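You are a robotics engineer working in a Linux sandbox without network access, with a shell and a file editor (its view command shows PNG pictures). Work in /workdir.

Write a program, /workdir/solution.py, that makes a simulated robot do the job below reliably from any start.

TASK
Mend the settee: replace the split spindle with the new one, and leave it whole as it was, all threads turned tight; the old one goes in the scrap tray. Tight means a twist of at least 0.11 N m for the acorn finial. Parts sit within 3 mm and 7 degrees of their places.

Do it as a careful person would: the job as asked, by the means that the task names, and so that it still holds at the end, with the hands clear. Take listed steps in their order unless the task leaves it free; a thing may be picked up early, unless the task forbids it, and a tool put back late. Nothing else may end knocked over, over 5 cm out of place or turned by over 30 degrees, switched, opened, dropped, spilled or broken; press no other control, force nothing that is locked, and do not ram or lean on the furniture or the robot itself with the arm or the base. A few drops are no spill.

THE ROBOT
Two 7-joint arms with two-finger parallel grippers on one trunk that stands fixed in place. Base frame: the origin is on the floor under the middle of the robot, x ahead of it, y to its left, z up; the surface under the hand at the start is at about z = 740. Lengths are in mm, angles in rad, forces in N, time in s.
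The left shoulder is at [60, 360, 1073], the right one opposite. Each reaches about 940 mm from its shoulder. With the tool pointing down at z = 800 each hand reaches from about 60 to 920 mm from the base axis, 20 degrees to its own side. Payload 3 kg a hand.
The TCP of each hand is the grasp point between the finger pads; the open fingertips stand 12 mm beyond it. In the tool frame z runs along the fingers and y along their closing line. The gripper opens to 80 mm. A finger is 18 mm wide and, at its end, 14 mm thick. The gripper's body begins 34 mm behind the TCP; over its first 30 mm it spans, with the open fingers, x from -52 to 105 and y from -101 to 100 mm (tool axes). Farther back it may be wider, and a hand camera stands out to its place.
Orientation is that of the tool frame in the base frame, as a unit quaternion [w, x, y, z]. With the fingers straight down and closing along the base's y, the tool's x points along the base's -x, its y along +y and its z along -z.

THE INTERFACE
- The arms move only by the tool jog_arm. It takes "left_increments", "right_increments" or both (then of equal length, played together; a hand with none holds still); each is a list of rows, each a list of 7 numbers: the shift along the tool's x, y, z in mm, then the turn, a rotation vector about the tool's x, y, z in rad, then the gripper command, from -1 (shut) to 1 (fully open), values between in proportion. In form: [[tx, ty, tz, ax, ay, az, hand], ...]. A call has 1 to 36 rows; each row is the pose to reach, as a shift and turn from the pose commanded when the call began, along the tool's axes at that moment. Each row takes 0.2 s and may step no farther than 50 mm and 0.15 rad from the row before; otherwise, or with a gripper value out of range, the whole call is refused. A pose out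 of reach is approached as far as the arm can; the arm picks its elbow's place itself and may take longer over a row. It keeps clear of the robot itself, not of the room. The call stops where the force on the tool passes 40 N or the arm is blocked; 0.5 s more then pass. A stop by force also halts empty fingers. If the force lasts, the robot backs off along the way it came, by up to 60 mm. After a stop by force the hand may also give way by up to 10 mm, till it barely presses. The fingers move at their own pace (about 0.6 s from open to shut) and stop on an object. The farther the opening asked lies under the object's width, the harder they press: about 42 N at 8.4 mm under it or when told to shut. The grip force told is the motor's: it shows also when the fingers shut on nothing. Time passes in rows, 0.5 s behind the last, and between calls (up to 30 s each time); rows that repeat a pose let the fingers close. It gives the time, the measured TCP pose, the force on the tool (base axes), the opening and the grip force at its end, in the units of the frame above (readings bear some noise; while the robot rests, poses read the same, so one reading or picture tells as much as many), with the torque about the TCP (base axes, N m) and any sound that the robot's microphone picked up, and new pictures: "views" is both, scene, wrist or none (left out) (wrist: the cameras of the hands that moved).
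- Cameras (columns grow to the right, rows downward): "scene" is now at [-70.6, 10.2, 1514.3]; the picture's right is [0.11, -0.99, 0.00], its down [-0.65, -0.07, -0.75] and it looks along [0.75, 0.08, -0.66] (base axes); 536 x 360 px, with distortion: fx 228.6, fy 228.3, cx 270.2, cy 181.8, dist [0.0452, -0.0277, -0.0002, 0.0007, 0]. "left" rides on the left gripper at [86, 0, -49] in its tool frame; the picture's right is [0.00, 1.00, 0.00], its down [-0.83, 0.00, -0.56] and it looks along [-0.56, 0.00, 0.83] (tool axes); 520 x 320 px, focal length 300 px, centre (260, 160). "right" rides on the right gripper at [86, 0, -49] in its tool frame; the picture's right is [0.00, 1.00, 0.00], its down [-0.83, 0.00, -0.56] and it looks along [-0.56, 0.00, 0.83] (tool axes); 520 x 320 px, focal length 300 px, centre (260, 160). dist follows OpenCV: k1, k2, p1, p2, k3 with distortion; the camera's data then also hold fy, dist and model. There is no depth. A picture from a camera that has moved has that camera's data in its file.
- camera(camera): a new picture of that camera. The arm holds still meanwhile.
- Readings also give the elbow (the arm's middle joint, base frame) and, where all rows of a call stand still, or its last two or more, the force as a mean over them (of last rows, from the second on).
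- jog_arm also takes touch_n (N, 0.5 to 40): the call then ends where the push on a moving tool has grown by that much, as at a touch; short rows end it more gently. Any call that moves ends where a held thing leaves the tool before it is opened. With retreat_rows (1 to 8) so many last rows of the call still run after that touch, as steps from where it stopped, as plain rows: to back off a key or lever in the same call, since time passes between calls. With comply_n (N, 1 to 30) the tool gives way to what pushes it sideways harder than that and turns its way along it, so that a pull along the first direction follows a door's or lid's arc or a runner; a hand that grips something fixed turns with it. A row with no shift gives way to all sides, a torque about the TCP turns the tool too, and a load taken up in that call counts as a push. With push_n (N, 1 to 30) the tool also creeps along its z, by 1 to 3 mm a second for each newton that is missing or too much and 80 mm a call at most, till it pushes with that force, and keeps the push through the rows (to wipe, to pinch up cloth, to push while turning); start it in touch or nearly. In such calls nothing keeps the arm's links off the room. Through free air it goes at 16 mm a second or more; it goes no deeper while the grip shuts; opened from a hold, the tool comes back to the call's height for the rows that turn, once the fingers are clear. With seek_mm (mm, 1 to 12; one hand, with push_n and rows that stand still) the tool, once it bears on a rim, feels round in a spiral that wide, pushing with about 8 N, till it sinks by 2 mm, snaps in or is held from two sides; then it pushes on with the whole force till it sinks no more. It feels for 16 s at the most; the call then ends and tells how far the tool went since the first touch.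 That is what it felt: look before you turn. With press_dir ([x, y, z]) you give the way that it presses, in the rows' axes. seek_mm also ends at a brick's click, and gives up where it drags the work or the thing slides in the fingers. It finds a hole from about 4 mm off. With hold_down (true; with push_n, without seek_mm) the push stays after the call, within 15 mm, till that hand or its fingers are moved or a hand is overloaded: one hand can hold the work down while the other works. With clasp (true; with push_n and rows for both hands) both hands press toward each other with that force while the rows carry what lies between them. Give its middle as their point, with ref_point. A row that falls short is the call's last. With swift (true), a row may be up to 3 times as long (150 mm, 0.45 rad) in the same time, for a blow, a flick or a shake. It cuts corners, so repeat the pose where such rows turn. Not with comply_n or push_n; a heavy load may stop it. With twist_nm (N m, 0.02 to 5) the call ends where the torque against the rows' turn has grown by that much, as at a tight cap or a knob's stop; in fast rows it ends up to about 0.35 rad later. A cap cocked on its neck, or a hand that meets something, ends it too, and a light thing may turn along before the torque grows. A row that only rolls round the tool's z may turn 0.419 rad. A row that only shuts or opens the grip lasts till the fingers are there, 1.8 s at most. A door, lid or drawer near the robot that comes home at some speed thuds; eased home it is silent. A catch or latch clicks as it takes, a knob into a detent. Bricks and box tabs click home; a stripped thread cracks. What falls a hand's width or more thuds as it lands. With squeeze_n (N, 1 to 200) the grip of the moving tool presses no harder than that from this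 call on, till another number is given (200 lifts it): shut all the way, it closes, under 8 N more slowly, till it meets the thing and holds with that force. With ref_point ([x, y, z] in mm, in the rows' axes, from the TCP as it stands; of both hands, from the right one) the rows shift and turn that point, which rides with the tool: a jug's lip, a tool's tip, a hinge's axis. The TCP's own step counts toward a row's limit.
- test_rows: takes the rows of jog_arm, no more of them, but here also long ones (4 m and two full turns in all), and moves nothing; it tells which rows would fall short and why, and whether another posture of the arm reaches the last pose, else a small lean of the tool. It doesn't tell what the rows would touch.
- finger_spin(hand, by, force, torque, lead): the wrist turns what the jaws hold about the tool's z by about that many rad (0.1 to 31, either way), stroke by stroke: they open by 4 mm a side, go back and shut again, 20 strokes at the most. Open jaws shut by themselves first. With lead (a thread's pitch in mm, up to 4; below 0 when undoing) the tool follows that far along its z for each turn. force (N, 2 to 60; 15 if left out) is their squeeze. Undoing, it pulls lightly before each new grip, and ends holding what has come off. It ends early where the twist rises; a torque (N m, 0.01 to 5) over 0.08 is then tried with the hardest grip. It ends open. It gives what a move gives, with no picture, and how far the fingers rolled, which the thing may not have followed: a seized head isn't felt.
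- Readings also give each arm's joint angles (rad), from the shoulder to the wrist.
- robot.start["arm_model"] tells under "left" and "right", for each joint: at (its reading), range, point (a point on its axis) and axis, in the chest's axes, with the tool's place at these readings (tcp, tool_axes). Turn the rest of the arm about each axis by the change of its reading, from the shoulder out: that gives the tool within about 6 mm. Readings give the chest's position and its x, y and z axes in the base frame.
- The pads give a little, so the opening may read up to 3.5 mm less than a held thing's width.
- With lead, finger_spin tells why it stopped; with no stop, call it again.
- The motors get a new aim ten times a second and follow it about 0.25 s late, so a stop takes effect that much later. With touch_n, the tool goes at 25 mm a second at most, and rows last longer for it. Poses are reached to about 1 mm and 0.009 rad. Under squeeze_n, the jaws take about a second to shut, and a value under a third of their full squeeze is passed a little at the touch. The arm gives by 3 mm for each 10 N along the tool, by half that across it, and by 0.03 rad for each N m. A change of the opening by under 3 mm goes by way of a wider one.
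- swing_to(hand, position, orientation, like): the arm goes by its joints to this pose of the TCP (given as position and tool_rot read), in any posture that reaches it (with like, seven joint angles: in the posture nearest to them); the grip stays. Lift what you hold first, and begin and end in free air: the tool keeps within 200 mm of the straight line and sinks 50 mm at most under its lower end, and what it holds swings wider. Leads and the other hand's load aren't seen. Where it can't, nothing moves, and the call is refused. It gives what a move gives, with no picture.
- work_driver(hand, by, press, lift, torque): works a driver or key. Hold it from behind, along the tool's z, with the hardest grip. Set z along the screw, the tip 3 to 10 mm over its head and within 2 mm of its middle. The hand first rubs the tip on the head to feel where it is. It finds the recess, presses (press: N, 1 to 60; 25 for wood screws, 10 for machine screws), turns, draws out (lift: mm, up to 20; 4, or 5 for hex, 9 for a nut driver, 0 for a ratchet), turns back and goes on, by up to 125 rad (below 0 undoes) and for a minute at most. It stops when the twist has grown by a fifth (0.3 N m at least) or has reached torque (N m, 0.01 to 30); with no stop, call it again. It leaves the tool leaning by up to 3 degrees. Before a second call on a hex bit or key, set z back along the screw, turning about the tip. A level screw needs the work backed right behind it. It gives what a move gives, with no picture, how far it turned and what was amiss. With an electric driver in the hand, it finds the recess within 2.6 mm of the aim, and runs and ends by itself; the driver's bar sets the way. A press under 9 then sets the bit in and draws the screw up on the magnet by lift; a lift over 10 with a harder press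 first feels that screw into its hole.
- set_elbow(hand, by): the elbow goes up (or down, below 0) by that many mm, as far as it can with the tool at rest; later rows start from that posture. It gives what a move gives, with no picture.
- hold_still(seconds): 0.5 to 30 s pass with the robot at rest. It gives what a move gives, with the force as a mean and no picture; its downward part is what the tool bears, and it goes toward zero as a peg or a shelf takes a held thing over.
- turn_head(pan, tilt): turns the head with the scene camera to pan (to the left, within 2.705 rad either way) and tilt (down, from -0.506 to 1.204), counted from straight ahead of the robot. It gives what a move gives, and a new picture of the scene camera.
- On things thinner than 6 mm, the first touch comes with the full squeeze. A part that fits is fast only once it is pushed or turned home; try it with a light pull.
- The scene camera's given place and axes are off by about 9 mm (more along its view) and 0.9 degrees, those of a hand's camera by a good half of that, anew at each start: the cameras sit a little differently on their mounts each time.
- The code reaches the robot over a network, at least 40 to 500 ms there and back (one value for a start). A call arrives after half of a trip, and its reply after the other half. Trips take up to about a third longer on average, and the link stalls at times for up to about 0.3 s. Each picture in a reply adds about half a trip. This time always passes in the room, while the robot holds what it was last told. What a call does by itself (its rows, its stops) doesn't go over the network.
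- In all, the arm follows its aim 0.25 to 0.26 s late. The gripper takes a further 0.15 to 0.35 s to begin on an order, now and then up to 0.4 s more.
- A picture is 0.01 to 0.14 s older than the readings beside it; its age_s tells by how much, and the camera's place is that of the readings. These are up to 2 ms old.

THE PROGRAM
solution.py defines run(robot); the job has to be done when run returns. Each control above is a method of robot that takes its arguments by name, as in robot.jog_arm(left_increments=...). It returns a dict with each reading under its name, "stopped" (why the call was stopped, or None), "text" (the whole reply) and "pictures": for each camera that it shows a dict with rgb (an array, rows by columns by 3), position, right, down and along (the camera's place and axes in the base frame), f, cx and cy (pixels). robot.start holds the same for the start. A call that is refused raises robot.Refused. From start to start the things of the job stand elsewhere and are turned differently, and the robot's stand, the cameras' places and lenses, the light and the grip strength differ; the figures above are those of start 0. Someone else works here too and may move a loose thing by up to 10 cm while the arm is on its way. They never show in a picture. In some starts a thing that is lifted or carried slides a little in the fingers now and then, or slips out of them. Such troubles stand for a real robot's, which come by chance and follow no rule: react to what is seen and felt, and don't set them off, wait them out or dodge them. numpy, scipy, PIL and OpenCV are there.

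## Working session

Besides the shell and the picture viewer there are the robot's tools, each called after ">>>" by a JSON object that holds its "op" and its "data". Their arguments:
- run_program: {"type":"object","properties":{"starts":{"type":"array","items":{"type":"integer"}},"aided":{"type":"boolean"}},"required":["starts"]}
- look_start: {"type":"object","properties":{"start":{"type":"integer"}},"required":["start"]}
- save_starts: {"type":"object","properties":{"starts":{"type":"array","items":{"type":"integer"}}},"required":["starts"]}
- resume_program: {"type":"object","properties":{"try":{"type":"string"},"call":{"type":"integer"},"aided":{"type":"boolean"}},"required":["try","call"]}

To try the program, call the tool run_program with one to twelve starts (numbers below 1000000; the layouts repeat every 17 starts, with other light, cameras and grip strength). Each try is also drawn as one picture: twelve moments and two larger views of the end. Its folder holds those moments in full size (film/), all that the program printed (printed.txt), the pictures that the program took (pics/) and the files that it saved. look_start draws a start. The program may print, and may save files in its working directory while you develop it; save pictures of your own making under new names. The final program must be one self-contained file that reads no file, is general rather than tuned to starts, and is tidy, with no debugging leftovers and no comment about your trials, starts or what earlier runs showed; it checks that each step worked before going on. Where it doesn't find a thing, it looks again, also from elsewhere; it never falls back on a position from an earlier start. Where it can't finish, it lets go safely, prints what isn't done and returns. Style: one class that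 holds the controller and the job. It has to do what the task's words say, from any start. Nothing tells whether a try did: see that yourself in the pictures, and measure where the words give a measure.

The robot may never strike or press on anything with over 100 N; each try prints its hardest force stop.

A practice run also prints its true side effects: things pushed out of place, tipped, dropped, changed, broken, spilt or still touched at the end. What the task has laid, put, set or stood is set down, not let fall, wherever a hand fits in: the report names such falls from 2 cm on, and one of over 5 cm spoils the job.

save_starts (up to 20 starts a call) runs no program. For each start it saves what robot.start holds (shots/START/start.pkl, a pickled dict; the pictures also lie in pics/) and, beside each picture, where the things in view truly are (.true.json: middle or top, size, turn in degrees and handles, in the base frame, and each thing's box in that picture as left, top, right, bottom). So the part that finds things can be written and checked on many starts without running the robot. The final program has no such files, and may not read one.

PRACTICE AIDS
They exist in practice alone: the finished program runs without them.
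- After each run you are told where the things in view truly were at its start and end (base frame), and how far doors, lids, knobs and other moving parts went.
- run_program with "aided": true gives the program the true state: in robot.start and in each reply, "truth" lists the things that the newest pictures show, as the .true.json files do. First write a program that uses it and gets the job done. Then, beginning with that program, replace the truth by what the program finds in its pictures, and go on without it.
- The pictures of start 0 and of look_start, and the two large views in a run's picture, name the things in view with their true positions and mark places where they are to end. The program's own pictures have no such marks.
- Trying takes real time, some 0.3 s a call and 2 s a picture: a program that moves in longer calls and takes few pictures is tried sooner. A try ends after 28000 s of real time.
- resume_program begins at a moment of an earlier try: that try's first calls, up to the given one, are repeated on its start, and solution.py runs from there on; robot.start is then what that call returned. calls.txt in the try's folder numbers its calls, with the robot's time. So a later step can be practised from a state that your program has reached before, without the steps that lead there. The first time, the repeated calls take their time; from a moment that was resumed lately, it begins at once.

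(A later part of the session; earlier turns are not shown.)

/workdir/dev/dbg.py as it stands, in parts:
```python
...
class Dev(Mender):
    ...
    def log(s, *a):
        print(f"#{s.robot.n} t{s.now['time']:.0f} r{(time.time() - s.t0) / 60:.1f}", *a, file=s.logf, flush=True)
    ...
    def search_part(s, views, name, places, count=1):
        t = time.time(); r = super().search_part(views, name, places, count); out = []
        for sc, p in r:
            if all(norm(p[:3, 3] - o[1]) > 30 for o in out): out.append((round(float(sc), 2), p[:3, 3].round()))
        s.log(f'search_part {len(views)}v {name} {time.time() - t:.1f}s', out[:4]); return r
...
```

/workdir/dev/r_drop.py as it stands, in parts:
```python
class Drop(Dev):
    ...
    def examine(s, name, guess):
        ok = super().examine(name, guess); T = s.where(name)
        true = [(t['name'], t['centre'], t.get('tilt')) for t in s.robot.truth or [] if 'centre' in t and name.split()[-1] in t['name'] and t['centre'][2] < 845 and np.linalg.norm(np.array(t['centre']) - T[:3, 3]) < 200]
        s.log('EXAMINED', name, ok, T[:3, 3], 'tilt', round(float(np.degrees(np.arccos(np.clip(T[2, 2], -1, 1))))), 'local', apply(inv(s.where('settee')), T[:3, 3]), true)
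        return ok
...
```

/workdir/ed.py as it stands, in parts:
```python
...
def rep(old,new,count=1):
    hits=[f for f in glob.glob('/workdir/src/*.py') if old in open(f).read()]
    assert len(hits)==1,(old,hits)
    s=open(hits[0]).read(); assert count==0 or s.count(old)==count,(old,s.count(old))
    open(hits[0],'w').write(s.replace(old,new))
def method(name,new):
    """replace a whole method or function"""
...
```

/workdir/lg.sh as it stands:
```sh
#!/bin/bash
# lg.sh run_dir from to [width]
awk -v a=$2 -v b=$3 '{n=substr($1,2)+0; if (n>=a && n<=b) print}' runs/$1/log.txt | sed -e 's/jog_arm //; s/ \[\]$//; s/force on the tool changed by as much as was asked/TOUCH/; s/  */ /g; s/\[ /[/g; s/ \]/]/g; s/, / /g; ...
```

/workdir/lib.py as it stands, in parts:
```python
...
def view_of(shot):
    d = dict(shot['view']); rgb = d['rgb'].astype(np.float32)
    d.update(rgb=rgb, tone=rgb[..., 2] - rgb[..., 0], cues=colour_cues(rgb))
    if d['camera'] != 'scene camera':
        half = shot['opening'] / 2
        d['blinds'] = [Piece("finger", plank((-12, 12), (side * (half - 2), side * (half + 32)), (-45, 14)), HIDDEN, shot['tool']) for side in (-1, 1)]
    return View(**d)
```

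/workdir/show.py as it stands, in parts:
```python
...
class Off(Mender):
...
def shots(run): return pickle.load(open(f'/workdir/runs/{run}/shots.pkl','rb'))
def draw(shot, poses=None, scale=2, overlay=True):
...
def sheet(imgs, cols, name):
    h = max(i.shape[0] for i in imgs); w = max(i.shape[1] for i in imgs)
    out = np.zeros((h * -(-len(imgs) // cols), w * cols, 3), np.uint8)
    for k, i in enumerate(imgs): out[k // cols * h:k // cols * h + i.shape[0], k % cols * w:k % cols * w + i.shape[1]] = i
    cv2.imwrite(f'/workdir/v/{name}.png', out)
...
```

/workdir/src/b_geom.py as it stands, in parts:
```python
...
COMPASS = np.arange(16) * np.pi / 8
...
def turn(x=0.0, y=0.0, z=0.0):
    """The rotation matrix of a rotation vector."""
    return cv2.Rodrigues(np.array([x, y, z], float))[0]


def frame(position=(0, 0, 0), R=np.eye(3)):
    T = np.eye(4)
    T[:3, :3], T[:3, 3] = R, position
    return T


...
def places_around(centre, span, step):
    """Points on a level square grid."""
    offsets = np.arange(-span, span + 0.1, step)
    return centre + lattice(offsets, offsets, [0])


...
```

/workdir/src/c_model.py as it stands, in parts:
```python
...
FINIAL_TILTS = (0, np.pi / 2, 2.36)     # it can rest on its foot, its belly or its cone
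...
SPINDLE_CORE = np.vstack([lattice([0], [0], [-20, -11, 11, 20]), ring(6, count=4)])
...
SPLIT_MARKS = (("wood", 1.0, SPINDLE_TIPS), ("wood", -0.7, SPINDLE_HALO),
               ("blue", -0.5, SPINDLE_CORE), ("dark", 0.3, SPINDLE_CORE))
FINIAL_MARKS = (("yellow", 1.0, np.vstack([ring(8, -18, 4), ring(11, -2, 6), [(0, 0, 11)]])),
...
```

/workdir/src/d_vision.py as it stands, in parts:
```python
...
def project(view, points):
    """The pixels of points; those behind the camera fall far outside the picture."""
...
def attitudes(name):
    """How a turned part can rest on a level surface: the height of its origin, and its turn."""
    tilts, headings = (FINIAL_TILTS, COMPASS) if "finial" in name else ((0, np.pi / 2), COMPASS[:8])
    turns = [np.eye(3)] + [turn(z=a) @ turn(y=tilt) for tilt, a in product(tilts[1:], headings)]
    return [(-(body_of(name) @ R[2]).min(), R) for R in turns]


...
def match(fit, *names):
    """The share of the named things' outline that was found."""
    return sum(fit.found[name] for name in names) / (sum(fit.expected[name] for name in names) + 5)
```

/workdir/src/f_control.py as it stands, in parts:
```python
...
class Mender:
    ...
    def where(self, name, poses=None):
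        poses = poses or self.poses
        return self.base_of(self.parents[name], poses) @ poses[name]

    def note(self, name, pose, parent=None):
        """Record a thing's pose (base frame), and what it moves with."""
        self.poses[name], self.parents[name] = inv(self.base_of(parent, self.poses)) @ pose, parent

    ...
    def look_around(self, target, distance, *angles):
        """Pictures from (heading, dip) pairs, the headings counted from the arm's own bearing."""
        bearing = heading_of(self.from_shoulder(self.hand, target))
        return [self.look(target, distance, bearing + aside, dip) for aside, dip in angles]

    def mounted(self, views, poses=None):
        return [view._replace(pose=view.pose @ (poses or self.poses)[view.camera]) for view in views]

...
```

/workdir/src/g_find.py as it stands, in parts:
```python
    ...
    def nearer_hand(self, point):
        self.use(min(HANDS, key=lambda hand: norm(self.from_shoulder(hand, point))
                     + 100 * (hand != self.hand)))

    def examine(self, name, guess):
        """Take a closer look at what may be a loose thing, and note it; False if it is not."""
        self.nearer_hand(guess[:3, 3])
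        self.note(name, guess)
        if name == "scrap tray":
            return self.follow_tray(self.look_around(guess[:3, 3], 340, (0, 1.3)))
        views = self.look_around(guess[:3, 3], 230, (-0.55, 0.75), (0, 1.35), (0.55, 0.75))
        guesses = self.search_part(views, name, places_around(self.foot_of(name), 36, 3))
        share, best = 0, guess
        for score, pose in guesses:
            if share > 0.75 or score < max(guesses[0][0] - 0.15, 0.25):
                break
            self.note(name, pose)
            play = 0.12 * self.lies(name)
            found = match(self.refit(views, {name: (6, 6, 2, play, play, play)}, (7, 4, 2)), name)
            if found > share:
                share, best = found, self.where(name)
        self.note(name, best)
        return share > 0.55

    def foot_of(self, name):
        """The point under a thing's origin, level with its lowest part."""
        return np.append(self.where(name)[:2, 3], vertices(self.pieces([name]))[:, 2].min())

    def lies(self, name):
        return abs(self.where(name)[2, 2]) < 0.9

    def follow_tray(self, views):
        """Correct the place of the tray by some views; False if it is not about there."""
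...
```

View /workdir/v/show.png

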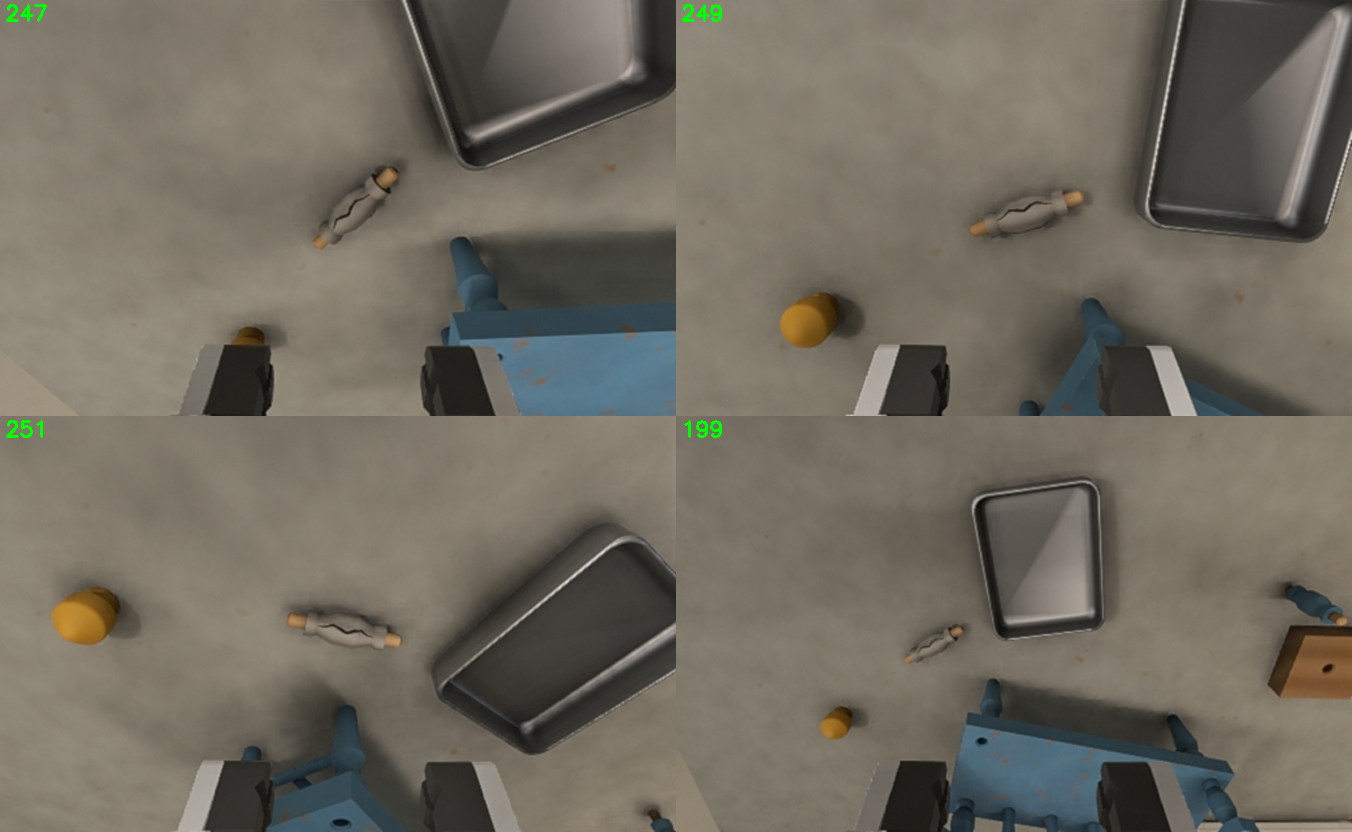

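```bash
cd /workdir; grep "^#251 \|^#202 \|^#201 \|^#208 " runs/029_start44/log.txt | cut -c1-260 | sed 's/  */ /g'; grep "search_part 3v split\|refit 3v.*split" runs/029_start{18,19,20,23,25,29}/log.txt | cut -c6-210 | sed 's/  */ /g; s/array//g; s/start//; s/.log.txt//; s/settee [0-9.]* |//' | head -40; cat lib.py
```

```text
#201 t385 r9.7 search_part 2v split spindle 1.7s [(0.76, array([578., 122., 749.])), (0.62, array([548., 128., 749.])), (0.58, array([536., 188., 749.])), (0.53, array([620., 164., 749.]))]
#201 t385 r9.7 search_part 2v split spindle 0.1s [(0.04, array([ 717., -138., 857.])), (0.0, array([648., -6., 833.])), (0.0, array([660., 46., 833.]))]
#208 t395 r9.8 search_part 3v split spindle 0.3s [(0.76, array([545., 158., 749.])), (0.65, array([542., 110., 749.])), (0.6, array([584., 122., 749.])), (0.47, array([608., 158., 749.]))]
#208 t395 r9.8 refit 3v 0.6s settee 0.97 | split spindle [549.6 158.3 748.6] r[-68.6 68.3 70. ] m0.13/118
#208 t395 r9.9 refit 3v 0.9s settee 0.97 | split spindle [541.8 110.6 748.6] r[-17.7 88. 17.9] m0.06/75
#208 t395 r9.9 EXAMINED split spindle False [549.6 158.3 748.6] tilt 89 local [-199.6 -179.7 9.5] [('spindle', [508.0, 105.0, 774.0], 0)]
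#251 t454 r10.7 search_part 3v split spindle 0.4s [(0.54, array([ 566., -226., 749.])), (0.48, array([ 554., -196., 773.])), (0.46, array([ 533., -217., 749.])), (0.45, array([ 560., -259., 749.]))]
#251 t454 r10.7 refit 3v 0.9s settee 0.83 | split spindle [ 565.7 -223.4 749. ] r[-97.8 44. 99.4] m0.41/113
#251 t454 r10.7 refit 3v 1.1s settee 0.83 | split spindle [ 565.8 -223.5 748.7] r[-87.3 56.3 87. ] m0.41/108
#251 t454 r10.7 refit 3v 0.9s settee 0.83 | split spindle [ 554.6 -226.4 748.3] r[-70.1 67.6 70.9] m0.27/108
#251 t454 r10.7 refit 3v 1.3s settee 0.83 | split spindle [ 558.2 -232.1 748.9] r[-113.8 27.4 110.9] m0.29/118
#251 t454 r10.8 refit 3v 0.8s settee 0.83 | split spindle [ 556. -193.4 773.4] r[0. 0. 0.] m0.04/75
#251 t454 r10.8 refit 3v 0.8s settee 0.83 | split spindle [ 554.5 -246.9 749.1] r[-0.7 89.1 0.9] m0.26/112
#251 t454 r10.8 refit 3v 0.4s settee 0.83 | split spindle [ 541.3 -224.6 749.2] r[-52. 78. 51.7] m0.20/117
#251 t454 r10.8 refit 3v 0.5s settee 0.83 | split spindle [ 532.3 -218.2 749.9] r[-35.9 87.4 35.3] m0.21/119
#251 t454 r10.8 refit 3v 1.1s settee 0.83 | split spindle [ 556.4 -256.5 749.6] r[-15.3 89.7 15.1] m0.20/111
#251 t454 r10.8 EXAMINED split spindle False [ 565.8 -223.5 748.7] tilt 90 local [169.7 -81.8 9.6] [('split spindle', [569.0, -221.0, 750.0], 90)]
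029_18:#190 t406 r10.7 search_part 3v split spindle 0.6s [(0.86, ([ 674., -286., 749.])), (0.46, ([ 689., -256., 749.])), (0.46, ([ 662., -259., 774.])), (0.46, ([ 641.,
029_18:#190 t406 r10.7 refit 3v 0.8s  split spindle [ 671.7 -286.1 748.9] r[-85.6 55.5 82.4] m0.88/105
029_18:#209 t436 r11.2 search_part 3v split spindle 0.4s [(0.86, ([ 596., -148., 751.])), (0.42, ([ 569., -136., 776.])), (0.38, ([ 587., -118., 751.])), (0.37, ([ 557.,
029_18:#209 t436 r11.2 refit 3v 0.6s  split spindle [ 592.6 -149.5 752.7] r[-114.6 21.8 114.6] m0.80/105
029_19:#184 t363 r10.4 search_part 3v split spindle 0.3s [(0.9, ([500., 8., 750.])), (0.48, ([509., -22., 750.])), (0.47, ([482., -10., 775.])), (0.47, ([470., 14., 750.
029_19:#184 t363 r10.4 refit 3v 1.0s  split spindle [499.9 6.4 750.1] r[-33.7 85.8 36.5] m0.78/91
029_19:#216 t413 r11.2 search_part 3v split spindle 0.4s [(0.86, ([500., 8., 750.])), (0.47, ([467., 11., 750.])), (0.45, ([479., -16., 775.])), (0.45, ([506., -25., 750
029_19:#216 t413 r11.2 refit 3v 1.0s  split spindle [500.1 6.7 749.4] r[-35.9 84.5 34. ] m0.93/92
029_19:#250 t466 r11.9 search_part 3v split spindle 0.5s [(0.95, ([ 604., -140., 753.])), (0.55, ([ 631., -152., 777.])), (0.48, ([ 628., -182., 753.])), (0.46, ([ 598.,
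029_19:#250 t466 r11.9 refit 3v 0.6s  split spindle [ 601.6 -141. 753.1] r[-114.6 22.6 113.6] m0.83/101
029_20:#187 t411 r11.0 search_part 3v split spindle 0.6s [(0.81, ([ 260., -136., 749.])), (0.48, ([ 287., -154., 749.])), (0.47, ([ 266., -103., 749.])), (0.42, ([ 236.,
029_20:#187 t411 r11.1 refit 3v 1.2s  split spindle [ 259.3 -134.7 748.9] r[-18.5 89.9 17.5] m0.89/82
029_20:#215 t466 r11.8 search_part 3v split spindle 0.4s [(0.82, ([ 260., -136., 749.])), (0.48, ([ 296., -151., 749.])), (0.48, ([ 266., -103., 749.])), (0.42, ([ 227.,
029_20:#215 t466 r11.8 refit 3v 1.1s  split spindle [ 259.4 -134.6 748.8] r[-18.1 89.9 18. ] m0.88/79
029_20:#242 t521 r12.4 search_part 3v split spindle 0.8s [(0.89, ([ 260., -136., 749.])), (0.57, ([ 266., -103., 749.])), (0.51, ([ 233., -121., 749.])), (0.49, ([ 284.,
029_20:#242 t521 r12.4 refit 3v 1.2s  split spindle [ 259.4 -134.6 748.9] r[-18.4 89.4 17.5] m0.90/83
029_23:#223 t506 r11.6 search_part 3v split spindle 0.5s [(0.86, ([596., 104., 749.])), (0.82, ([626., 71., 749.])), (0.8, ([659., 47., 749.])), (0.59, ([596., 71., 773.
029_23:#223 t506 r11.6 refit 3v 1.0s  split spindle [599.1 103.6 748.4] r[-67.6 69.9 68.1] m0.09/93
029_23:#223 t506 r11.6 refit 3v 0.7s  split spindle [627.3 74.3 748.8] r[-0.8 86.5 0.7] m0.10/93
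029_23:#223 t506 r11.6 refit 3v 1.2s  split spindle [657.9 51. 749. ] r[-85.5 56.4 86.3] m0.09/50
029_23:#223 t506 r11.7 refit 3v 1.2s  split spindle [653.5 49.6 750.5] r[-45.7 73.1 52.8] m0.18/100
029_23:#229 t517 r11.8 search_part 3v split spindle 0.3s [(0.79, ([596., 107., 749.])), (0.67, ([626., 71., 749.])), (0.56, ([596., 74., 773.])), (0.48, ([626., 134., 749
029_23:#229 t517 r11.8 refit 3v 0.5s  split spindle [600. 104.5 749. ] r[-64.9 68.6 68. ] m0.12/102
029_23:#229 t517 r11.8 refit 3v 0.7s  split spindle [628.5 74.9 748.3] r[-1.9 87.2 1.7] m0.15/88
029_23:#237 t531 r11.9 search_part 3v split spindle 0.5s [(0.79, ([653., 44., 749.])), (0.45, ([686., 56., 749.])), (0.37, ([650., 95., 749.])), (0.32, ([662., 71., 773
029_23:#237 t531 r11.9 refit 3v 1.1s  split spindle [651.6 43.7 748.7] r[-71.5 69.5 70.1] m0.13/89
029_23:#237 t531 r11.9 refit 3v 0.7s  split spindle [660.6 46.6 748.8] r[-84.6 56.6 86. ] m0.14/60
029_23:#237 t531 r11.9 refit 3v 0.6s  split spindle [658.5 45.5 749.4] r[-50.5 77.3 52.2] m0.14/127
029_23:#243 t542 r12.0 search_part 3v split spindle 0.3s [(0.83, ([650., 50., 749.])), (0.57, ([689., 65., 749.])), (0.44, ([638., 83., 749.]))]
029_23:#243 t542 r12.1 refit 3v 1.4s  split spindle [648.4 47.6 749.2] r[-69.1 67.5 70.9] m0.09/116
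029_23:#243 t542 r12.1 refit 3v 1.2s  split spindle [655.3 50.5 749. ] r[-84.3 57.5 85. ] m0.18/56
029_23:#243 t542 r12.1 refit 3v 1.1s  split spindle [657.7 48.6 749.6] r[-49.2 76.4 52.5] m0.19/99
029_23:#243 t542 r12.1 refit 3v 1.6s  split spindle [629.8 75.1 748.6] r[-1.8 84.2 1.8] m0.25/96
029_23:#249 t552 r12.2 search_part 3v split spindle 0.5s [(0.6, ([ 542., -232., 773.])), (0.23, ([ 560., -229., 749.]))]
029_23:#249 t552 r12.2 refit 3v 0.5s  split spindle [ 541.1 -235.2 772.9] r[0. 0. 0.] m0.93/65
029_23:#276 t603 r12.7 search_part 3v split spindle 0.2s [(0.81, ([ 694., -314., 751.])), (0.57, ([ 688., -284., 751.])), (0.5, ([ 652., -329., 751.])), (0.48, ([ 670., 
029_23:#276 t603 r12.8 refit 3v 0.7s  split spindle [ 690.6 -313.5 752.5] r[-113.9 21.3 115.8] m0.87/74
029_25:#185 t432 r11.0 search_part 3v split spindle 0.7s [(0.81, ([ 605., -241., 749.])), (0.55, ([ 635., -250., 749.])), (0.54, ([ 617., -271., 773.])), (0.48, ([ 623.,
029_25:#185 t432 r11.0 refit 3v 1.2s  split spindle [ 602.7 -242.7 751.4] r[-85.9 55.7 83. ] m0.87/110
029_29:#208 t414 r11.8 search_part 3v split spindle 0.4s [(0.54, ([737., 233., 747.])), (0.5, ([716., 203., 747.])), (0.46, ([764., 185., 747.])), (0.41, ([743., 203., 772.
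import pickle,sys,time,glob,json,os
exec(''.join(open(f).read() for f in sorted(glob.glob('/workdir/src/*.py'))))
np.set_printoptions(precision=2,suppress=True,linewidth=170)
def truth(s):
    T={}
    for f in glob.glob(f'/workdir/shots/{s}/pics/*.true.json'):
        for t in json.load(open(f))['things']:
            if t['name']=='spindle' and t['centre'][2]>800: continue
            T[t['name']]=t
    return T
def view_of(shot):
    d = dict(shot['view']); rgb = d['rgb'].astype(np.float32)
    d.update(rgb=rgb, tone=rgb[..., 2] - rgb[..., 0], cues=colour_cues(rgb))
    if d['camera'] != 'scene camera':
        half = shot['opening'] / 2
        d['blinds'] = [Piece("finger", plank((-12, 12), (side * (half - 2), side * (half + 32)), (-45, 14)), HIDDEN, shot['tool']) for side in (-1, 1)]
    return View(**d)
```

```bash
cd /workdir; cat > t14.py <<'E'
from show import *
S=shots('029_start44'); imgs=[]
for n in (247,249,251):
    sh=[s for s in S if s['n']==n][0]
    t=[t for t in sh['truth'] if t['name']=='split spindle'][0]; print(n,t['centre'],t['yaw'], sh['poses']['left camera'][:3,3], sh['poses']['right camera'][:3,3], sh['hand'])
    P=dict(sh['poses']); P['split spindle']=frame(t['centre'],turn(z=np.radians(t['yaw']))@turn(y=np.pi/2)); 
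    P['split spindle']=frame([565.8,-223.5,748.7],turn(*np.radians([-87.3,56.3,87.])))
    img=draw(sh,P,scale=5); m=Off(sh); v=m.mounted([view_of(sh)])[0]; c=(project(v,P['split spindle'][:3,3])*5).astype(int)
    imgs.append(img[c[1]-200:c[1]+200,c[0]-240:c[0]+240])
sheet(imgs,3,'show')
E
python3 t14.py
```

```text
247 [569.0, -221.0, 750.0] 33.0 [-3.24  1.   -3.05] [-1.97 -0.39  5.82] right
249 [569.0, -221.0, 750.0] 33.0 [-3.24  1.   -3.05] [-1.97 -0.39  5.82] right
251 [569.0, -221.0, 750.0] 33.0 [-3.24  1.   -3.05] [-1.97 -0.39  5.82] right
```

View /workdir/v/show.png

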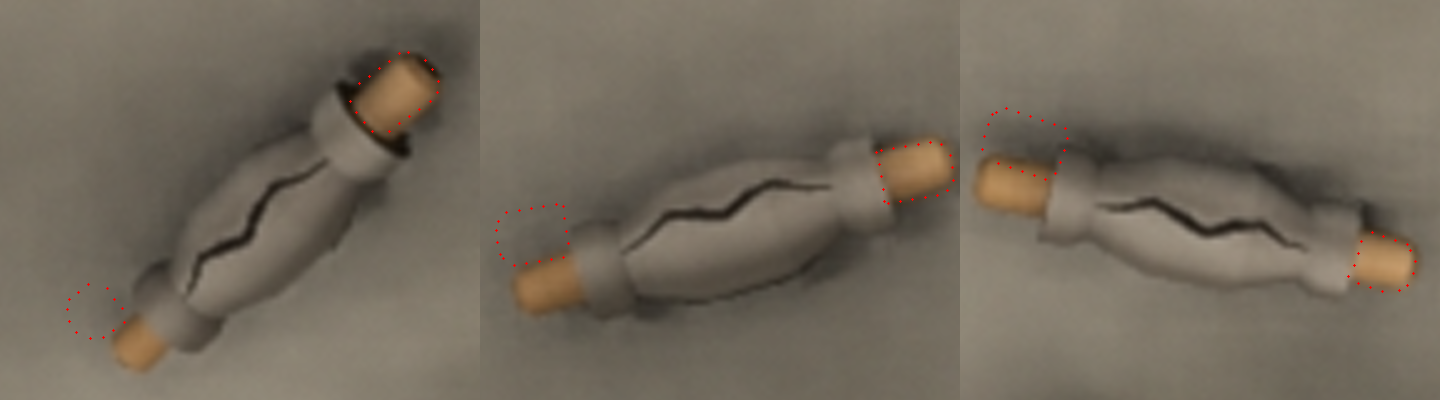

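```bash
cd /workdir; grep "^#124 " runs/029_start19/log.txt | cut -c1-200| sed 's/  */ /g'; ./lg.sh 029_start19 496 530 190 | sed 's/  */ /g' | grep -v "route\|search"; echo; grep "TROUBLE:\|INJECT\|EXAMINED\|=====" runs/029_start23/log.txt | tail -n 22 | grep -v "== TROUBLE" | cut -c1-180 | sed 's/  */ /g'
```

```text
#124 t263 r8.7 search_part 3v right finial 1.0s [(0.74, array([479., 212., 753.]))]
#124 t263 r8.7 refit 3v 0.4s settee 0.84 | right finial [478.2 214.8 755.6] r[ 85.8 131.6 -10.9] m0.66/165
#124 t263 r8.8 refit 3v 0.3s settee 0.84 | right finial [479. 216.7 755. ] r[-29.9 155.1 -3. ] m0.75/165
#124 t263 r8.8 refit 3v 0.7s settee 0.84 | right finial [478.6 215.4 755.7] r[ 61.3 143.4 -7.2] m0.79/177
#124 t263 r8.8 EXAMINED right finial True [478.6 215.4 755.7] tilt 156 local [ 50.4 -200.9 15.1] [('acorn finial', [477.0, 216.0, 757.0], 0)]
#124 t263 r8.8 ===== take the near finial off state saved
#496 t936 r19.9 refit 3v 0.2s settee 0.92 | right finial [472.4 213.4 751.3] r[157.8 35.2 -45.7] m0.38/172
#496 t936 r19.9 refit 3v 0.2s settee 0.92 | right finial [477.6 218.1 753.3] r[-122.5 78.4 51.4] m0.42/180
#496 t936 r19.9 refit 3v 0.2s settee 0.92 | right finial [479.2 215. 751.5] r[84. 129.9 -16.3] m0.51/170
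#496 t936 r19.9 refit 3v 0.2s settee 0.92 | right finial [479.8 215. 750.2] r[57.2 144.2 -9.5] m0.62/171
#496 t936 r19.9 refit 3v 0.2s settee 0.92 | right finial [480.3 217.3 749.8] r[-25.3 148.4 3.7] m0.58/174
#496 t936 r19.9 refit 3v 0.2s settee 0.92 | right finial [477. 216.6 759.7] m0.88/162
#496 t936 r19.9 EXAMINED right finial True [477. 216.6 759.7] tilt 0 local [16. -188.7 19.1] [('acorn finial' [477.0 216.0 757.0] 0)]
#501 t946 r20.0 refit 1v 0.2s settee 0.00 | right finial [476.1 214.9 759.7] m0.90/81
#506 t952 r20.0 right [476.6 215.5 759.8] F [-0.2 -0.1 -0.3] T [0.03 0.01 -0.01] op 41.4 w-0.22 
#507 t954 r20.0 right [476.5 215.4 759.5] F [-1.0 -0.6 -0.1] T [0.02 0.03 -0.01] op 26.8 w-0.22 
#508 t955 r20.0 right [477.2 215.0 839.5] F [-0.2 -1.3 -0.6] T [-0.01 0.0 -0.01] op 26.8 w-0.22 
#511 t960 r20.1 right [623.9 19.1 1034.7] F [-0.4 0.4 0.2] T [0.01 0.0 -0.03] op 26.8 w1.26 
#512 t960 r20.1 TRUE in hand acorn finial [-0.1 -0.1 1.7] tilt 0 est [0.3 0. -0.2] tilt 0.1
#512 t960 r20.1 refit 1v 0.4s settee 0.96 | right finial [-1.7 0.6 0.5] r[-149.7 99.4 -0.8] m0.85/35 | settee [645.6 129.4 740.6] r[-0. -0. -122.3] m0.93/218
#513 t961 r20.1 right [621.8 18.8 997.7] F [-0.7 0.0 0.1] T [-0.01 0.01 0.0] op 26.8 w1.27 
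#514 t962 r20.1 right [621.8 18.7 997.3] F [-0.1 -0.2 0.8] T [-0.03 0.0 0.01] op 26.8 w1.27 
#515 t962 r20.1 TRUE in hand acorn finial [-0.2 0.3 1.3] tilt 1 est [-1.7 0. 0.5] tilt 0.1
#515 t962 r20.1 refit 1v 0.5s settee 0.92 | right finial [-2.5 0.6 1.1] r[-149.7 99.4 -0.6] m0.82/34 | settee [645.8 129.5 740.6] r[-0. -0. -122.2] m0.95/290
#516 t965 r20.2 right [621.1 18.5 997.0] F [-0.5 0.0 -0.1] T [-0.02 -0.02 0.02] op 26.8 w-2.35 
#517 t966 r20.2 right [625.2 22.2 987.9] F [0.0 0.9 -0.1] T [-0.03 0.05 0.0] op 26.8 w-2.34 
#518 t967 r20.2 right [624.7 21.8 987.8] F [0.5 -0.1 -0.1] T [0.02 0.0 0.0] op 26.8 w-2.34 
#519 t968 r20.2 right [624.5 22.1 981.8] F [0.1 -1.7 0.4] T [0.02 0.0 0.0] op 26.8 w-2.34 row 5 (right TOUCH
#522 t973 r20.3 refit 1v 0.2s settee 0.97 | settee [646.2 130.4 740.6] r[-0. -0. -122.1] m0.92/74
#526 t978 r20.4 left [735.9 197.6 977.3] F [0.4 -0.4 0.7] T [-0.01 -0.02 0.01] op 47.7 w1.33 
#528 t982 r20.5 right [624.2 21.6 981.7] F [-0.5 -0.3 1.4] T [0.0 -0.02 0.0] op 26.8 w2.30 
#529 t986 r20.6 right [624.5 21.5 979.8] F [0.0 0.4 0.4] T [0.04 -0.01 0.02] op 0.0 w-2.29 
#529 t986 r20.6 TROUBLE: RuntimeError('the fingers did not close on the finial') ['put_finial_on' 'turn_tight' 'regrip']
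#529 t986 r20.6 ===== TROUBLE state saved

#243 t542 r12.1 EXAMINED split spindle False [629.8 75.1 748.6] tilt 84 local [-141.2 -84.6 9.4] []
#249 t552 r12.2 EXAMINED split spindle True [ 541.1 -235.2 772.9] tilt 0 local [181.1 -67.9 33.7] [('spindle', [520.0, -95.0, 774.0], 0), ('split spindle', [541.0, -235.0, 774.0]
#276 t603 r12.8 EXAMINED split spindle True [ 690.6 -313.5 752.5] tilt 89 local [206.7 98.9 13.3] [('split spindle', [690.0, -313.0, 753.0], 90)]
#276 t603 r12.8 ===== put the split spindle in the scrap tray state saved
#285 t624 r12.9 INJECT drop ['new spindle'] from [ 555.2 -131.8 880.8] local [ 78.7 -88.1 141.6] 3
#287 t628 r12.9 TROUBLE: RuntimeError('injected drop') ['fit_new_spindle', 'aim_at', 'go']
#304 t661 r13.3 EXAMINED new spindle True [ 548.2 -188.3 749.1] tilt 90 local [134.6 -76.4 9.8] [('spindle', [548.0, -188.0, 750.0], 90), ('split spindle', [690.0, -313.0, 753.0
#331 t711 r13.9 EXAMINED new spindle True [ 548.1 -188.3 749. ] tilt 90 local [208.5 -24.6 9.7] [('spindle', [548.0, -188.0, 750.0], 90), ('split spindle', [690.0, -313.0, 753.0
#363 t775 r14.6 EXAMINED new spindle True [ 548.1 -188.2 749. ] tilt 90 local [251.1 -6.7 9.8] [('spindle', [548.0, -188.0, 750.0], 90), ('split spindle', [690.0, -313.0, 753.0
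#389 t818 r15.1 ===== fit the new spindle state saved
#412 t867 r16.0 ===== put the arm rest back state saved
#426 t896 r16.3 ===== press the crest rail down state saved
#439 t922 r16.5 INJECT drop ['right finial'] from [491.1 69.4 854.3] local [ 46.7 -172.7 115.1] 1
#441 t926 r16.5 TROUBLE: RuntimeError('injected drop') ['put_finial_on', 'set_on_post', 'aim_at', 'go']
#457 t958 r16.9 EXAMINED right finial True [490.7 71.9 757.9] tilt 0 local [ 44.4 -173.9 18.7] [('acorn finial', [491.0, 72.0, 757.0], 0)]
#516 t1093 r23.3 ===== screw the near finial on state saved
#552 t1169 r25.2 ===== tighten the far finial state saved
#565 t1199 r25.8 ===== put the settee back state saved
#569 t1206 r25.9 ===== check the settee state saved
#570 t1212 r25.9 ===== take the hands clear state saved
```

```bash
cd /workdir; cat > t15.py <<'E'
import re,glob,numpy as np
num=lambda s:[float(x) for x in re.findall(r'-?\d+\.?\d*',s)]
for kind in ('acorn finial','spindle'):
  print(kind)
  for f in sorted(glob.glob('runs/02[69]_*/log.txt')):
    L=open(f).read().split('\n'); out=[]
    for i,l in enumerate(L):
        if 'TRUE in hand '+kind in l:
            t=num(l.split('[')[1].split(']')[0]); e=num(l.split('est [')[1].split(']')[0])
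            r=[x for x in L[i+1:i+3] if 'refit 1v' in x]
            if r:
                a=num(r[0].split('|')[1].split('[')[1].split(']')[0]); out.append(f"true({t[0]:.1f},{t[2]:.1f}) prior({e[0]:.1f},{e[2]:.1f}) fit({a[0]:.1f},{a[2]:.1f})")
    if out: print(f[5:16], ' | '.join(out[:2]))
E
python3 t15.py
```

```text
acorn finial
026_start34 true(-1.1,1.7) prior(0.0,0.0) fit(-1.3,0.8) | true(-0.6,2.6) prior(0.2,1.1) fit(-2.5,2.5)
026_start35 true(0.2,1.6) prior(0.0,0.0) fit(-1.1,1.2) | true(0.3,1.4) prior(0.5,0.2) fit(-0.0,0.4)
026_start38 true(-1.0,1.7) prior(0.0,0.0) fit(-2.7,1.1) | true(0.0,0.5) prior(-0.1,-0.7) fit(-0.6,-0.3)
026_start39 true(-0.3,0.4) prior(-0.0,0.0) fit(-2.4,0.2) | true(0.4,1.1) prior(0.3,-0.8) fit(-0.9,0.1)
026_start40 true(0.4,2.5) prior(0.0,0.0) fit(-1.0,0.6) | true(0.5,2.1) prior(0.7,-0.0) fit(-0.1,0.5)
026_start43 true(-1.4,2.3) prior(0.0,0.0) fit(-0.9,0.6) | true(1.0,1.4) prior(1.2,-0.4) fit(0.5,-0.1)
026_start44 true(1.2,1.0) prior(0.0,0.0) fit(-0.4,1.4)
026_start45 true(1.4,0.6) prior(-0.0,-0.0) fit(-0.8,1.0) | true(0.5,1.8) prior(0.7,0.2) fit(0.1,0.6)
026_start48 true(-0.2,1.6) prior(0.0,-0.0) fit(-0.1,-0.5) | true(-1.5,2.2) prior(-1.5,0.9) fit(-1.6,0.4)
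026_start49 true(-1.6,0.6) prior(0.0,0.0) fit(-1.6,0.2) | true(-0.2,1.3) prior(0.1,0.4) fit(-0.5,0.4)
026_start50 true(1.1,1.5) prior(0.0,0.0) fit(-0.3,2.5) | true(0.2,1.4) prior(0.3,-0.1) fit(0.3,-0.1)
029_start19 true(-0.1,1.7) prior(0.3,-0.2) fit(-1.7,0.5) | true(-0.2,1.3) prior(-1.7,0.5) fit(-2.5,1.1)
029_start23 true(1.0,0.1) prior(0.2,0.0) fit(1.1,-1.1) | true(1.3,-0.1) prior(1.1,-1.1) fit(0.9,-1.0)
029_start24 true(0.2,-0.1) prior(0.1,-0.5) fit(-0.9,-0.3) | true(-0.8,0.3) prior(-0.9,-0.3) fit(-1.1,-0.4)
spindle
026_start34 true(0.6,4.8) prior(2.0,5.7) fit(0.2,5.4) | true(0.7,5.1) prior(0.2,5.4) fit(0.3,5.9)
026_start35 true(1.4,5.5) prior(1.9,6.4) fit(1.7,6.5) | true(1.7,5.4) prior(1.7,6.5) fit(1.7,6.5)
026_start38 true(0.1,7.6) prior(0.5,5.0) fit(1.2,7.5) | true(0.8,7.3) prior(1.2,7.5) fit(0.4,8.1)
026_start39 true(3.3,4.9) prior(3.8,5.6) fit(2.6,5.4) | true(2.7,4.4) prior(2.6,5.4) fit(0.9,6.8)
026_start40 true(1.4,6.8) prior(1.2,6.3) fit(0.3,7.0) | true(1.6,6.9) prior(0.3,7.0) fit(0.2,7.2)
026_start43 true(2.4,5.5) prior(2.2,6.2) fit(3.7,6.3) | true(2.3,5.6) prior(3.7,6.3) fit(4.1,5.8)
026_start44 true(-0.2,5.3) prior(2.3,5.8) fit(0.1,7.1) | true(-0.3,5.4) prior(0.1,7.1) fit(-0.1,7.7)
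026_start45 true(0.4,6.5) prior(1.3,6.7) fit(0.3,7.0) | true(0.7,5.1) prior(0.3,7.0) fit(-0.4,7.4)
026_start46 true(-1.4,5.9) prior(-0.4,7.4) fit(-1.3,7.8) | true(-1.6,6.1) prior(-1.3,7.8) fit(-1.8,7.9)
026_start48 true(2.1,3.7) prior(3.0,4.4) fit(2.1,4.8) | true(2.3,4.3) prior(2.1,4.8) fit(1.0,5.8)
026_start49 true(2.8,3.6) prior(2.1,5.4) fit(3.4,5.2) | true(2.5,4.0) prior(3.4,5.2) fit(2.9,5.9)
026_start50 true(1.0,3.1) prior(1.9,4.7) fit(1.0,5.4) | true(1.1,3.0) prior(1.0,5.4) fit(0.6,5.4)
029_start19 true(2.1,8.4) prior(2.2,8.3) fit(0.4,8.0) | true(2.4,8.4) prior(0.4,8.0) fit(0.3,7.8)
029_start23 true(0.0,7.2) prior(0.1,7.9) fit(-1.2,8.2) | true(-0.2,7.3) prior(-1.2,8.2) fit(-0.9,8.0)
029_start24 true(-2.1,5.1) prior(-2.4,6.8) fit(-4.1,4.9) | true(-1.8,5.0) prior(-4.1,4.9) fit(-4.1,4.4)
```

```bash
cd /workdir; for f in runs/026_start{34,35,38,39,40,45} runs/029_start{23,24}; do n=$(grep -n "TRUE in hand acorn" $f/log.txt | tail -1 | cut -d: -f1); echo "-- $f"; sed -n "$((n+1)),$((n+14))p" $f/log.txt | grep "jog_arm right\|jog_arm left" | grep -v "op 4" | sed -n '3,7p' | cut -d' ' -f5- | sed 's/ T \[/ T[/; s/, / /g; s/force on the tool.*/TOUCH/; s/\[\]//' | cut -c1-110; done
```

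```text
-- runs/026_start34
right [740.2 -6.0 987.5] F [-0.1 -0.3 0.3] T[-0.01 0.03 -0.01] op 27.3 w-2.42  
right [741.2 -4.9 987.5] F [-0.5 0.6 0.2] T[-0.01 0.0 0.01] op 27.3 w-2.42  
right [740.2 -6.0 987.2] F [0.5 0.3 -0.8] T[-0.03 0.0 0.01] op 27.3 w-2.42  
right [740.6 -5.9 981.9] F [-0.1 -1.4 1.0] T[0.01 0.0 -0.02] op 27.3 w-2.42 row 6 (right TOUCH
right [740.8 -6.2 980.8] F [0.1 -0.4 -0.2] T[-0.03 0.03 0.04] op 26.9 w2.30  
-- runs/026_start35
right [728.5 11.1 981.2] F [0.6 -0.9 -0.3] T[0.02 0.0 -0.02] op 26.8 w-2.43 row 6 (right TOUCH
right [729.2 10.6 980.5] F [0.6 -0.8 -0.9] T[-0.12 0.07 -0.05] op 27.1 w2.28  
right [728.6 10.6 980.0] F [0.7 -1.0 -0.2] T[0.0 0.02 0.0] op 26.8 w-2.28  
right [728.3 10.8 979.4] F [1.1 0.3 0.3] T[-0.09 0.04 -0.02] op 26.8 w2.29  
right [728.6 10.9 979.1] F [0.1 -0.4 1.0] T[-0.04 -0.01 0.05] op 26.8 w-2.29  
-- runs/026_start38
right [523.4 -98.9 985.0] F [0.9 0.3 -0.5] T[-0.02 0.01 -0.03] op 27.1 w-2.58  
right [522.4 -98.6 985.0] F [0.3 -0.3 -0.7] T[-0.01 0.01 0.01] op 27.1 w-2.58  
right [521.5 -98.8 980.2] F [-0.7 0.2 0.0] T[0.0 -0.03 0.0] op 27.1 w-2.57 row 6 (right TOUCH
right [521.2 -98.6 980.2] F [-1.7 -3.4 2.7] T[-0.15 0.02 0.03] op 27.1 w2.53  
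right [521.4 -97.9 979.3] F [0.1 -1.8 -0.9] T[0.01 -0.04 -0.01] op 26.8 w-2.53  
-- runs/026_start39
right [647.6 -80.0 986.3] F [0.7 0.0 0.1] T[0.0 0.0 0.0] op 26.7 w-2.34  
right [646.4 -79.2 986.3] F [-0.5 -0.2 -0.4] T[-0.03 -0.02 -0.01] op 26.7 w-2.35  
right [646.4 -79.2 986.4] F [0.3 -0.2 -0.3] T[-0.01 0.02 0.02] op 26.7 w-2.35  
right [646.4 -79.4 980.8] F [0.2 0.6 0.4] T[-0.03 0.03 -0.01] op 26.7 w-2.34 row 5 (right TOUCH
right [647.2 -78.7 979.6] F [2.6 -2.5 -0.2] T[-0.1 0.03 -0.05] op 26.7 w2.32  
-- runs/026_start40
right [667.9 -191.7 985.1] F [-0.5 -0.1 -0.3] T[0.01 0.0 -0.03] op 26.4 w-2.45  
right [669.0 -192.1 986.1] F [-0.2 0.1 0.4] T[0.03 0.01 -0.01] op 26.4 w-2.45  
right [667.5 -191.5 985.9] F [0.3 0.1 -0.3] T[0.0 -0.04 -0.03] op 26.4 w-2.45  
right [668.7 -191.8 981.6] F [0.8 0.2 0.4] T[0.03 -0.07 0.02] op 26.4 w-2.45 row 5 (right TOUCH
right [668.1 -192.2 980.7] F [-0.1 0.5 1.1] T[-0.08 0.21 -0.01] op 26.4 w2.38  
-- runs/026_start45
right [616.8 -140.2 985.1] F [-0.2 0.4 0.7] T[0.05 -0.04 -0.03] op 26.8 w-2.49  
right [616.9 -140.9 981.1] F [-0.2 -3.3 -0.1] T[0.01 0.14 -0.02] op 26.8 w-2.49 row 4 (right TOUCH
right [616.4 -139.9 980.2] F [0.5 -0.5 -0.1] T[-0.17 0.05 0.05] op 26.8 w2.45  
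right [616.3 -139.6 980.7] F [0.5 -0.9 0.8] T[0.06 -0.01 0.02] op 26.8 w-2.44  
right [616.3 -139.4 979.9] F [-1.7 0.6 0.2] T[-0.14 0.2 -0.04] op 26.8 w2.45  
-- runs/029_start23
right [653.5 -79.0 983.8] F [-0.5 -0.3 -1.2] T[-0.02 -0.01 0.0] op 27.0 w-2.39  
right [653.8 -79.1 983.7] F [0.4 0.1 0.0] T[-0.02 0.0 0.04] op 27.0 w-2.38  
right [653.3 -79.4 983.6] F [-0.4 -0.5 -0.5] T[-0.01 0.03 0.03] op 27.0 w-2.38  
right [653.7 -79.6 979.7] F [0.2 -0.3 0.5] T[-0.03 0.01 0.03] op 27.0 w-2.39 row 5 (right TOUCH
right [653.5 -80.3 978.9] F [-0.5 -0.9 1.1] T[-0.23 0.04 0.03] op 27.1 w2.32  
-- runs/029_start24
right [556.2 -298.5 983.6] F [-0.4 0.3 0.1] T[-0.01 0.01 0.01] op 27.2 w-2.57  
right [555.1 -298.5 984.6] F [0.1 -1.1 0.1] T[0.02 -0.02 0.02] op 27.2 w-2.56  
right [556.5 -298.4 984.6] F [0.8 0.1 -0.9] T[0.0 -0.01 -0.03] op 27.2 w-2.56  
right [556.6 -299.6 979.1] F [-0.4 -0.9 0.0] T[-0.04 -0.03 -0.05] op 27.2 w-2.56 row 5 (right TOUCH
right [557.3 -299.9 977.9] F [0.0 1.7 -0.2] T[-0.16 -0.02 -0.05] op 27.2 w2.53  
```

```bash
cd /workdir; cp -r src old/src_029; cat ed.py; grep "INJECT" runs/029_start21/log.txt; python3 - <<'E'
from ed import *
rep('''    tilts, headings = (FINIAL_TILTS, COMPASS) if "finial" in name else ((0, np.pi / 2), COMPASS[:8])
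''','''    tilts, headings = (FINIAL_TILTS, COMPASS) if "finial" in name else ((0, np.pi / 2), COMPASS / 2)
''')
rep('''               ("blue", -0.5, SPINDLE_CORE), ("dark", 0.3, SPINDLE_CORE))''','''               ("wood", -0.7, SPINDLE_CORE), ("blue", -0.5, SPINDLE_CORE), ("dark", 0.3, SPINDLE_CORE))''')
method('examine','''    def examine(self, name, guess):
        """Take a closer look at what may be a loose thing, and note it; False if it is not."""
        self.nearer_hand(guess[:3, 3])
        self.note(name, guess)
        if name == "scrap tray":
            return self.follow_tray(self.look_around(guess[:3, 3], 340, (0, 1.3)))
        views = self.look_around(guess[:3, 3], 230, (-0.55, 0.75), (0, 1.35), (0.55, 0.75))
        return self.follow_part(name, views)

    def follow_part(self, name, views):
        """Correct the place of a loose part, and how it rests; False if it is not about there."""
        guesses = self.search_part(views, name, places_around(self.foot_of(name), 36, 3))
        share, best = 0, self.where(name)
        for score, pose in guesses:
            if share > 0.85 or score < max(guesses[0][0] - 0.25, 0.25):
                break
            self.note(name, pose)
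            play = np.array([0.005, 0.005, 0.15]) * self.lies(name)
            found = match(self.refit(views, {name: (6, 6, 2, *play)}, (7, 4, 2)), name)
            if found > share:
                share, best = found, self.where(name)
        self.note(name, best)
        return share > 0.55
''')
E
cat > t16.py <<'E'
from show import *
import re
class O(Off):
    def refit(s,*a,**k):
        f=super().refit(*a,**k); n=list(a[1])[0]; s.tr.append((round(match(f,n),2),int(np.degrees(np.arccos(np.clip(s.where(n)[2,2],-1,1)))))); return f
for run in sys.argv[2:]:
    S=shots(run); seen=0
    for l in open(f'runs/{run}/log.txt'):
        m=re.match(r'#(\d+).*EXAMINED (\w+ \w+) (\w+)',l)
        if not m or sys.argv[1] not in m[2]: continue
        n,name=int(m[1]),m[2]; sh=[s for s in S if s['n']<=n][-3:]
        tr=[t for t in sh[-1]['truth'] if 'centre' in t and t['name']=={'split spindle':'split spindle','new spindle':'spindle'}.get(name,'acorn finial') and t['centre'][2]<845]
        o=O(sh[-1]); o.tr=[]; o.table=o.where('settee')[2,3]
        near=tr and norm(tr[0]['centre']-o.where(name)[:3,3])<50
        if not near and seen>2: continue
        seen+=not near
        t0=time.time(); ok=o.follow_part(name,[view_of(s) for s in sh]); T=o.where(name)
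        print(run[4:],n,m[3],'->',ok,(T[:3,3]-tr[0]['centre']).round(1) if near else 'none',int(np.degrees(np.arccos(np.clip(T[2,2],-1,1)))),near and tr[0].get('tilt'),sorted(o.tr)[::-1][:3],len(o.tr),f'{time.time()-t0:.0f}s',flush=True)
        if n>700: break
E
python3 t16.py finial 029_start{17,18,19,20,23,24,25,29,44} | cut -c1-150
```

```text
import re,glob
def rep(old,new,count=1):
    hits=[f for f in glob.glob('/workdir/src/*.py') if old in open(f).read()]
    assert len(hits)==1,(old,hits)
    s=open(hits[0]).read(); assert count==0 or s.count(old)==count,(old,s.count(old))
    open(hits[0],'w').write(s.replace(old,new))
def method(name,new):
    """replace a whole method or function"""
    for f in glob.glob('/workdir/src/*.py'):
        s=open(f).read()
        m=re.search(r'^( {0,4})def '+name+r'\(.*?(?=^\1def |^\1# ---|^(?=\S)|\Z)' ,s,re.S|re.M) if re.search(r'^    def '+name+r'\(',s,re.M) else None
        if re.search(r'^    def '+name+r'\(',s,re.M):
            a=re.search(r'^    def '+name+r'\(',s,re.M).start(); m=re.search(r'^(    def |    # ---|\S)',s[a+5:].split('\n',1)[1],re.M)
            off=s.index('\n',a)+1; b=off+m.start() if m else len(s)
            open(f,'w').write(s[:a]+(new.strip('\n')+'\n\n' if new.strip() else '')+s[b:]); return
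        if re.search(r'^def '+name+r'\(',s,re.M):
            a=re.search(r'^def '+name+r'\(',s,re.M).start(); off=s.index('\n',a)+1; m=re.search(r'^\S',s[off:],re.M); b=off+m.start() if m else len(s)
            open(f,'w').write(s[:a]+(new.strip('\n')+'\n\n\n' if new.strip() else '')+s[b:]); return
    raise KeyError(name)
#113 t256 r8.4 INJECT drop ['right finial'] from [ 508.1  -59.2 1033.8] local [ 66.   31.1 294.5] 4
start17 145 True -> True [ 0.6 -0.4  2. ] 0 0 [(0.96, 0), (0.58, 135)] 2 2s
start17 166 False -> False none 135 False [] 0 0s
start17 174 True -> True [ 1.  -0.7  2.5] 0 0 [(0.92, 0), (0.54, 135), (0.28, 135)] 3 2s
start17 194 True -> True [ 0.8 -0.3  2.5] 0 0 [(0.95, 0), (0.52, 135), (0.36, 89)] 3 2s
start18 129 True -> True [ 1.   1.1 -0. ] 90 90 [(0.8, 90), (0.72, 135), (0.68, 135)] 33 16s
start19 124 True -> True [0.1 0.6 2.5] 0 0 [(0.81, 0), (0.51, 135), (0.46, 135)] 33 6s
start19 429 True -> True [0.5 0.7 2.5] 0 0 [(0.8, 0), (0.46, 135), (0.46, 135)] 33 6s
start19 456 True -> True [0.4 0.5 1. ] 0 0 [(0.95, 0), (0.58, 135), (0.56, 135)] 9 1s
start19 476 True -> True [-0.   0.6  2.6] 0 0 [(0.78, 0), (0.5, 135), (0.5, 135)] 33 6s
start19 496 True -> True [-0.   0.6  2.7] 0 0 [(0.88, 0), (0.39, 135), (0.38, 135)] 6 2s
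start19 552 True -> True [-2.3  1.3  0.3] 89 90 [(0.89, 89)] 1 1s
start20 128 True -> True [-0.   0.5  2.2] 0 0 [(0.93, 0), (0.54, 135), (0.48, 135)] 10 5s
start23 142 True -> True [0.2 0.1 1.8] 0 0 [(0.97, 0)] 1 1s
start23 166 True -> True [-0.2  0.3  1. ] 0 0 [(0.86, 0), (0.42, 135)] 2 1s
start23 457 True -> True [-0.3 -0.1  0.9] 0 0 [(0.87, 0)] 1 1s
start24 126 True -> True [ 0.2  0.9 -0.1] 0 0 [(0.93, 0)] 1 1s
start24 376 True -> True [-0.5 -0.1 -0.3] 0 0 [(0.89, 0)] 1 1s
start24 409 True -> True [-0.6  0.1  0.8] 0 0 [(0.86, 0), (0.51, 135), (0.42, 135)] 6 1s
start25 126 True -> True [0.5 0.1 0. ] 0 0 [(0.88, 0)] 1 1s
start29 144 True -> True [-0.1  1.6 -0.9] 0 0 [(0.87, 0), (0.49, 135)] 2 1s
start44 148 True -> True [ 0.7 -0.4  0.5] 0 0 [(0.9, 0)] 1 1s
```

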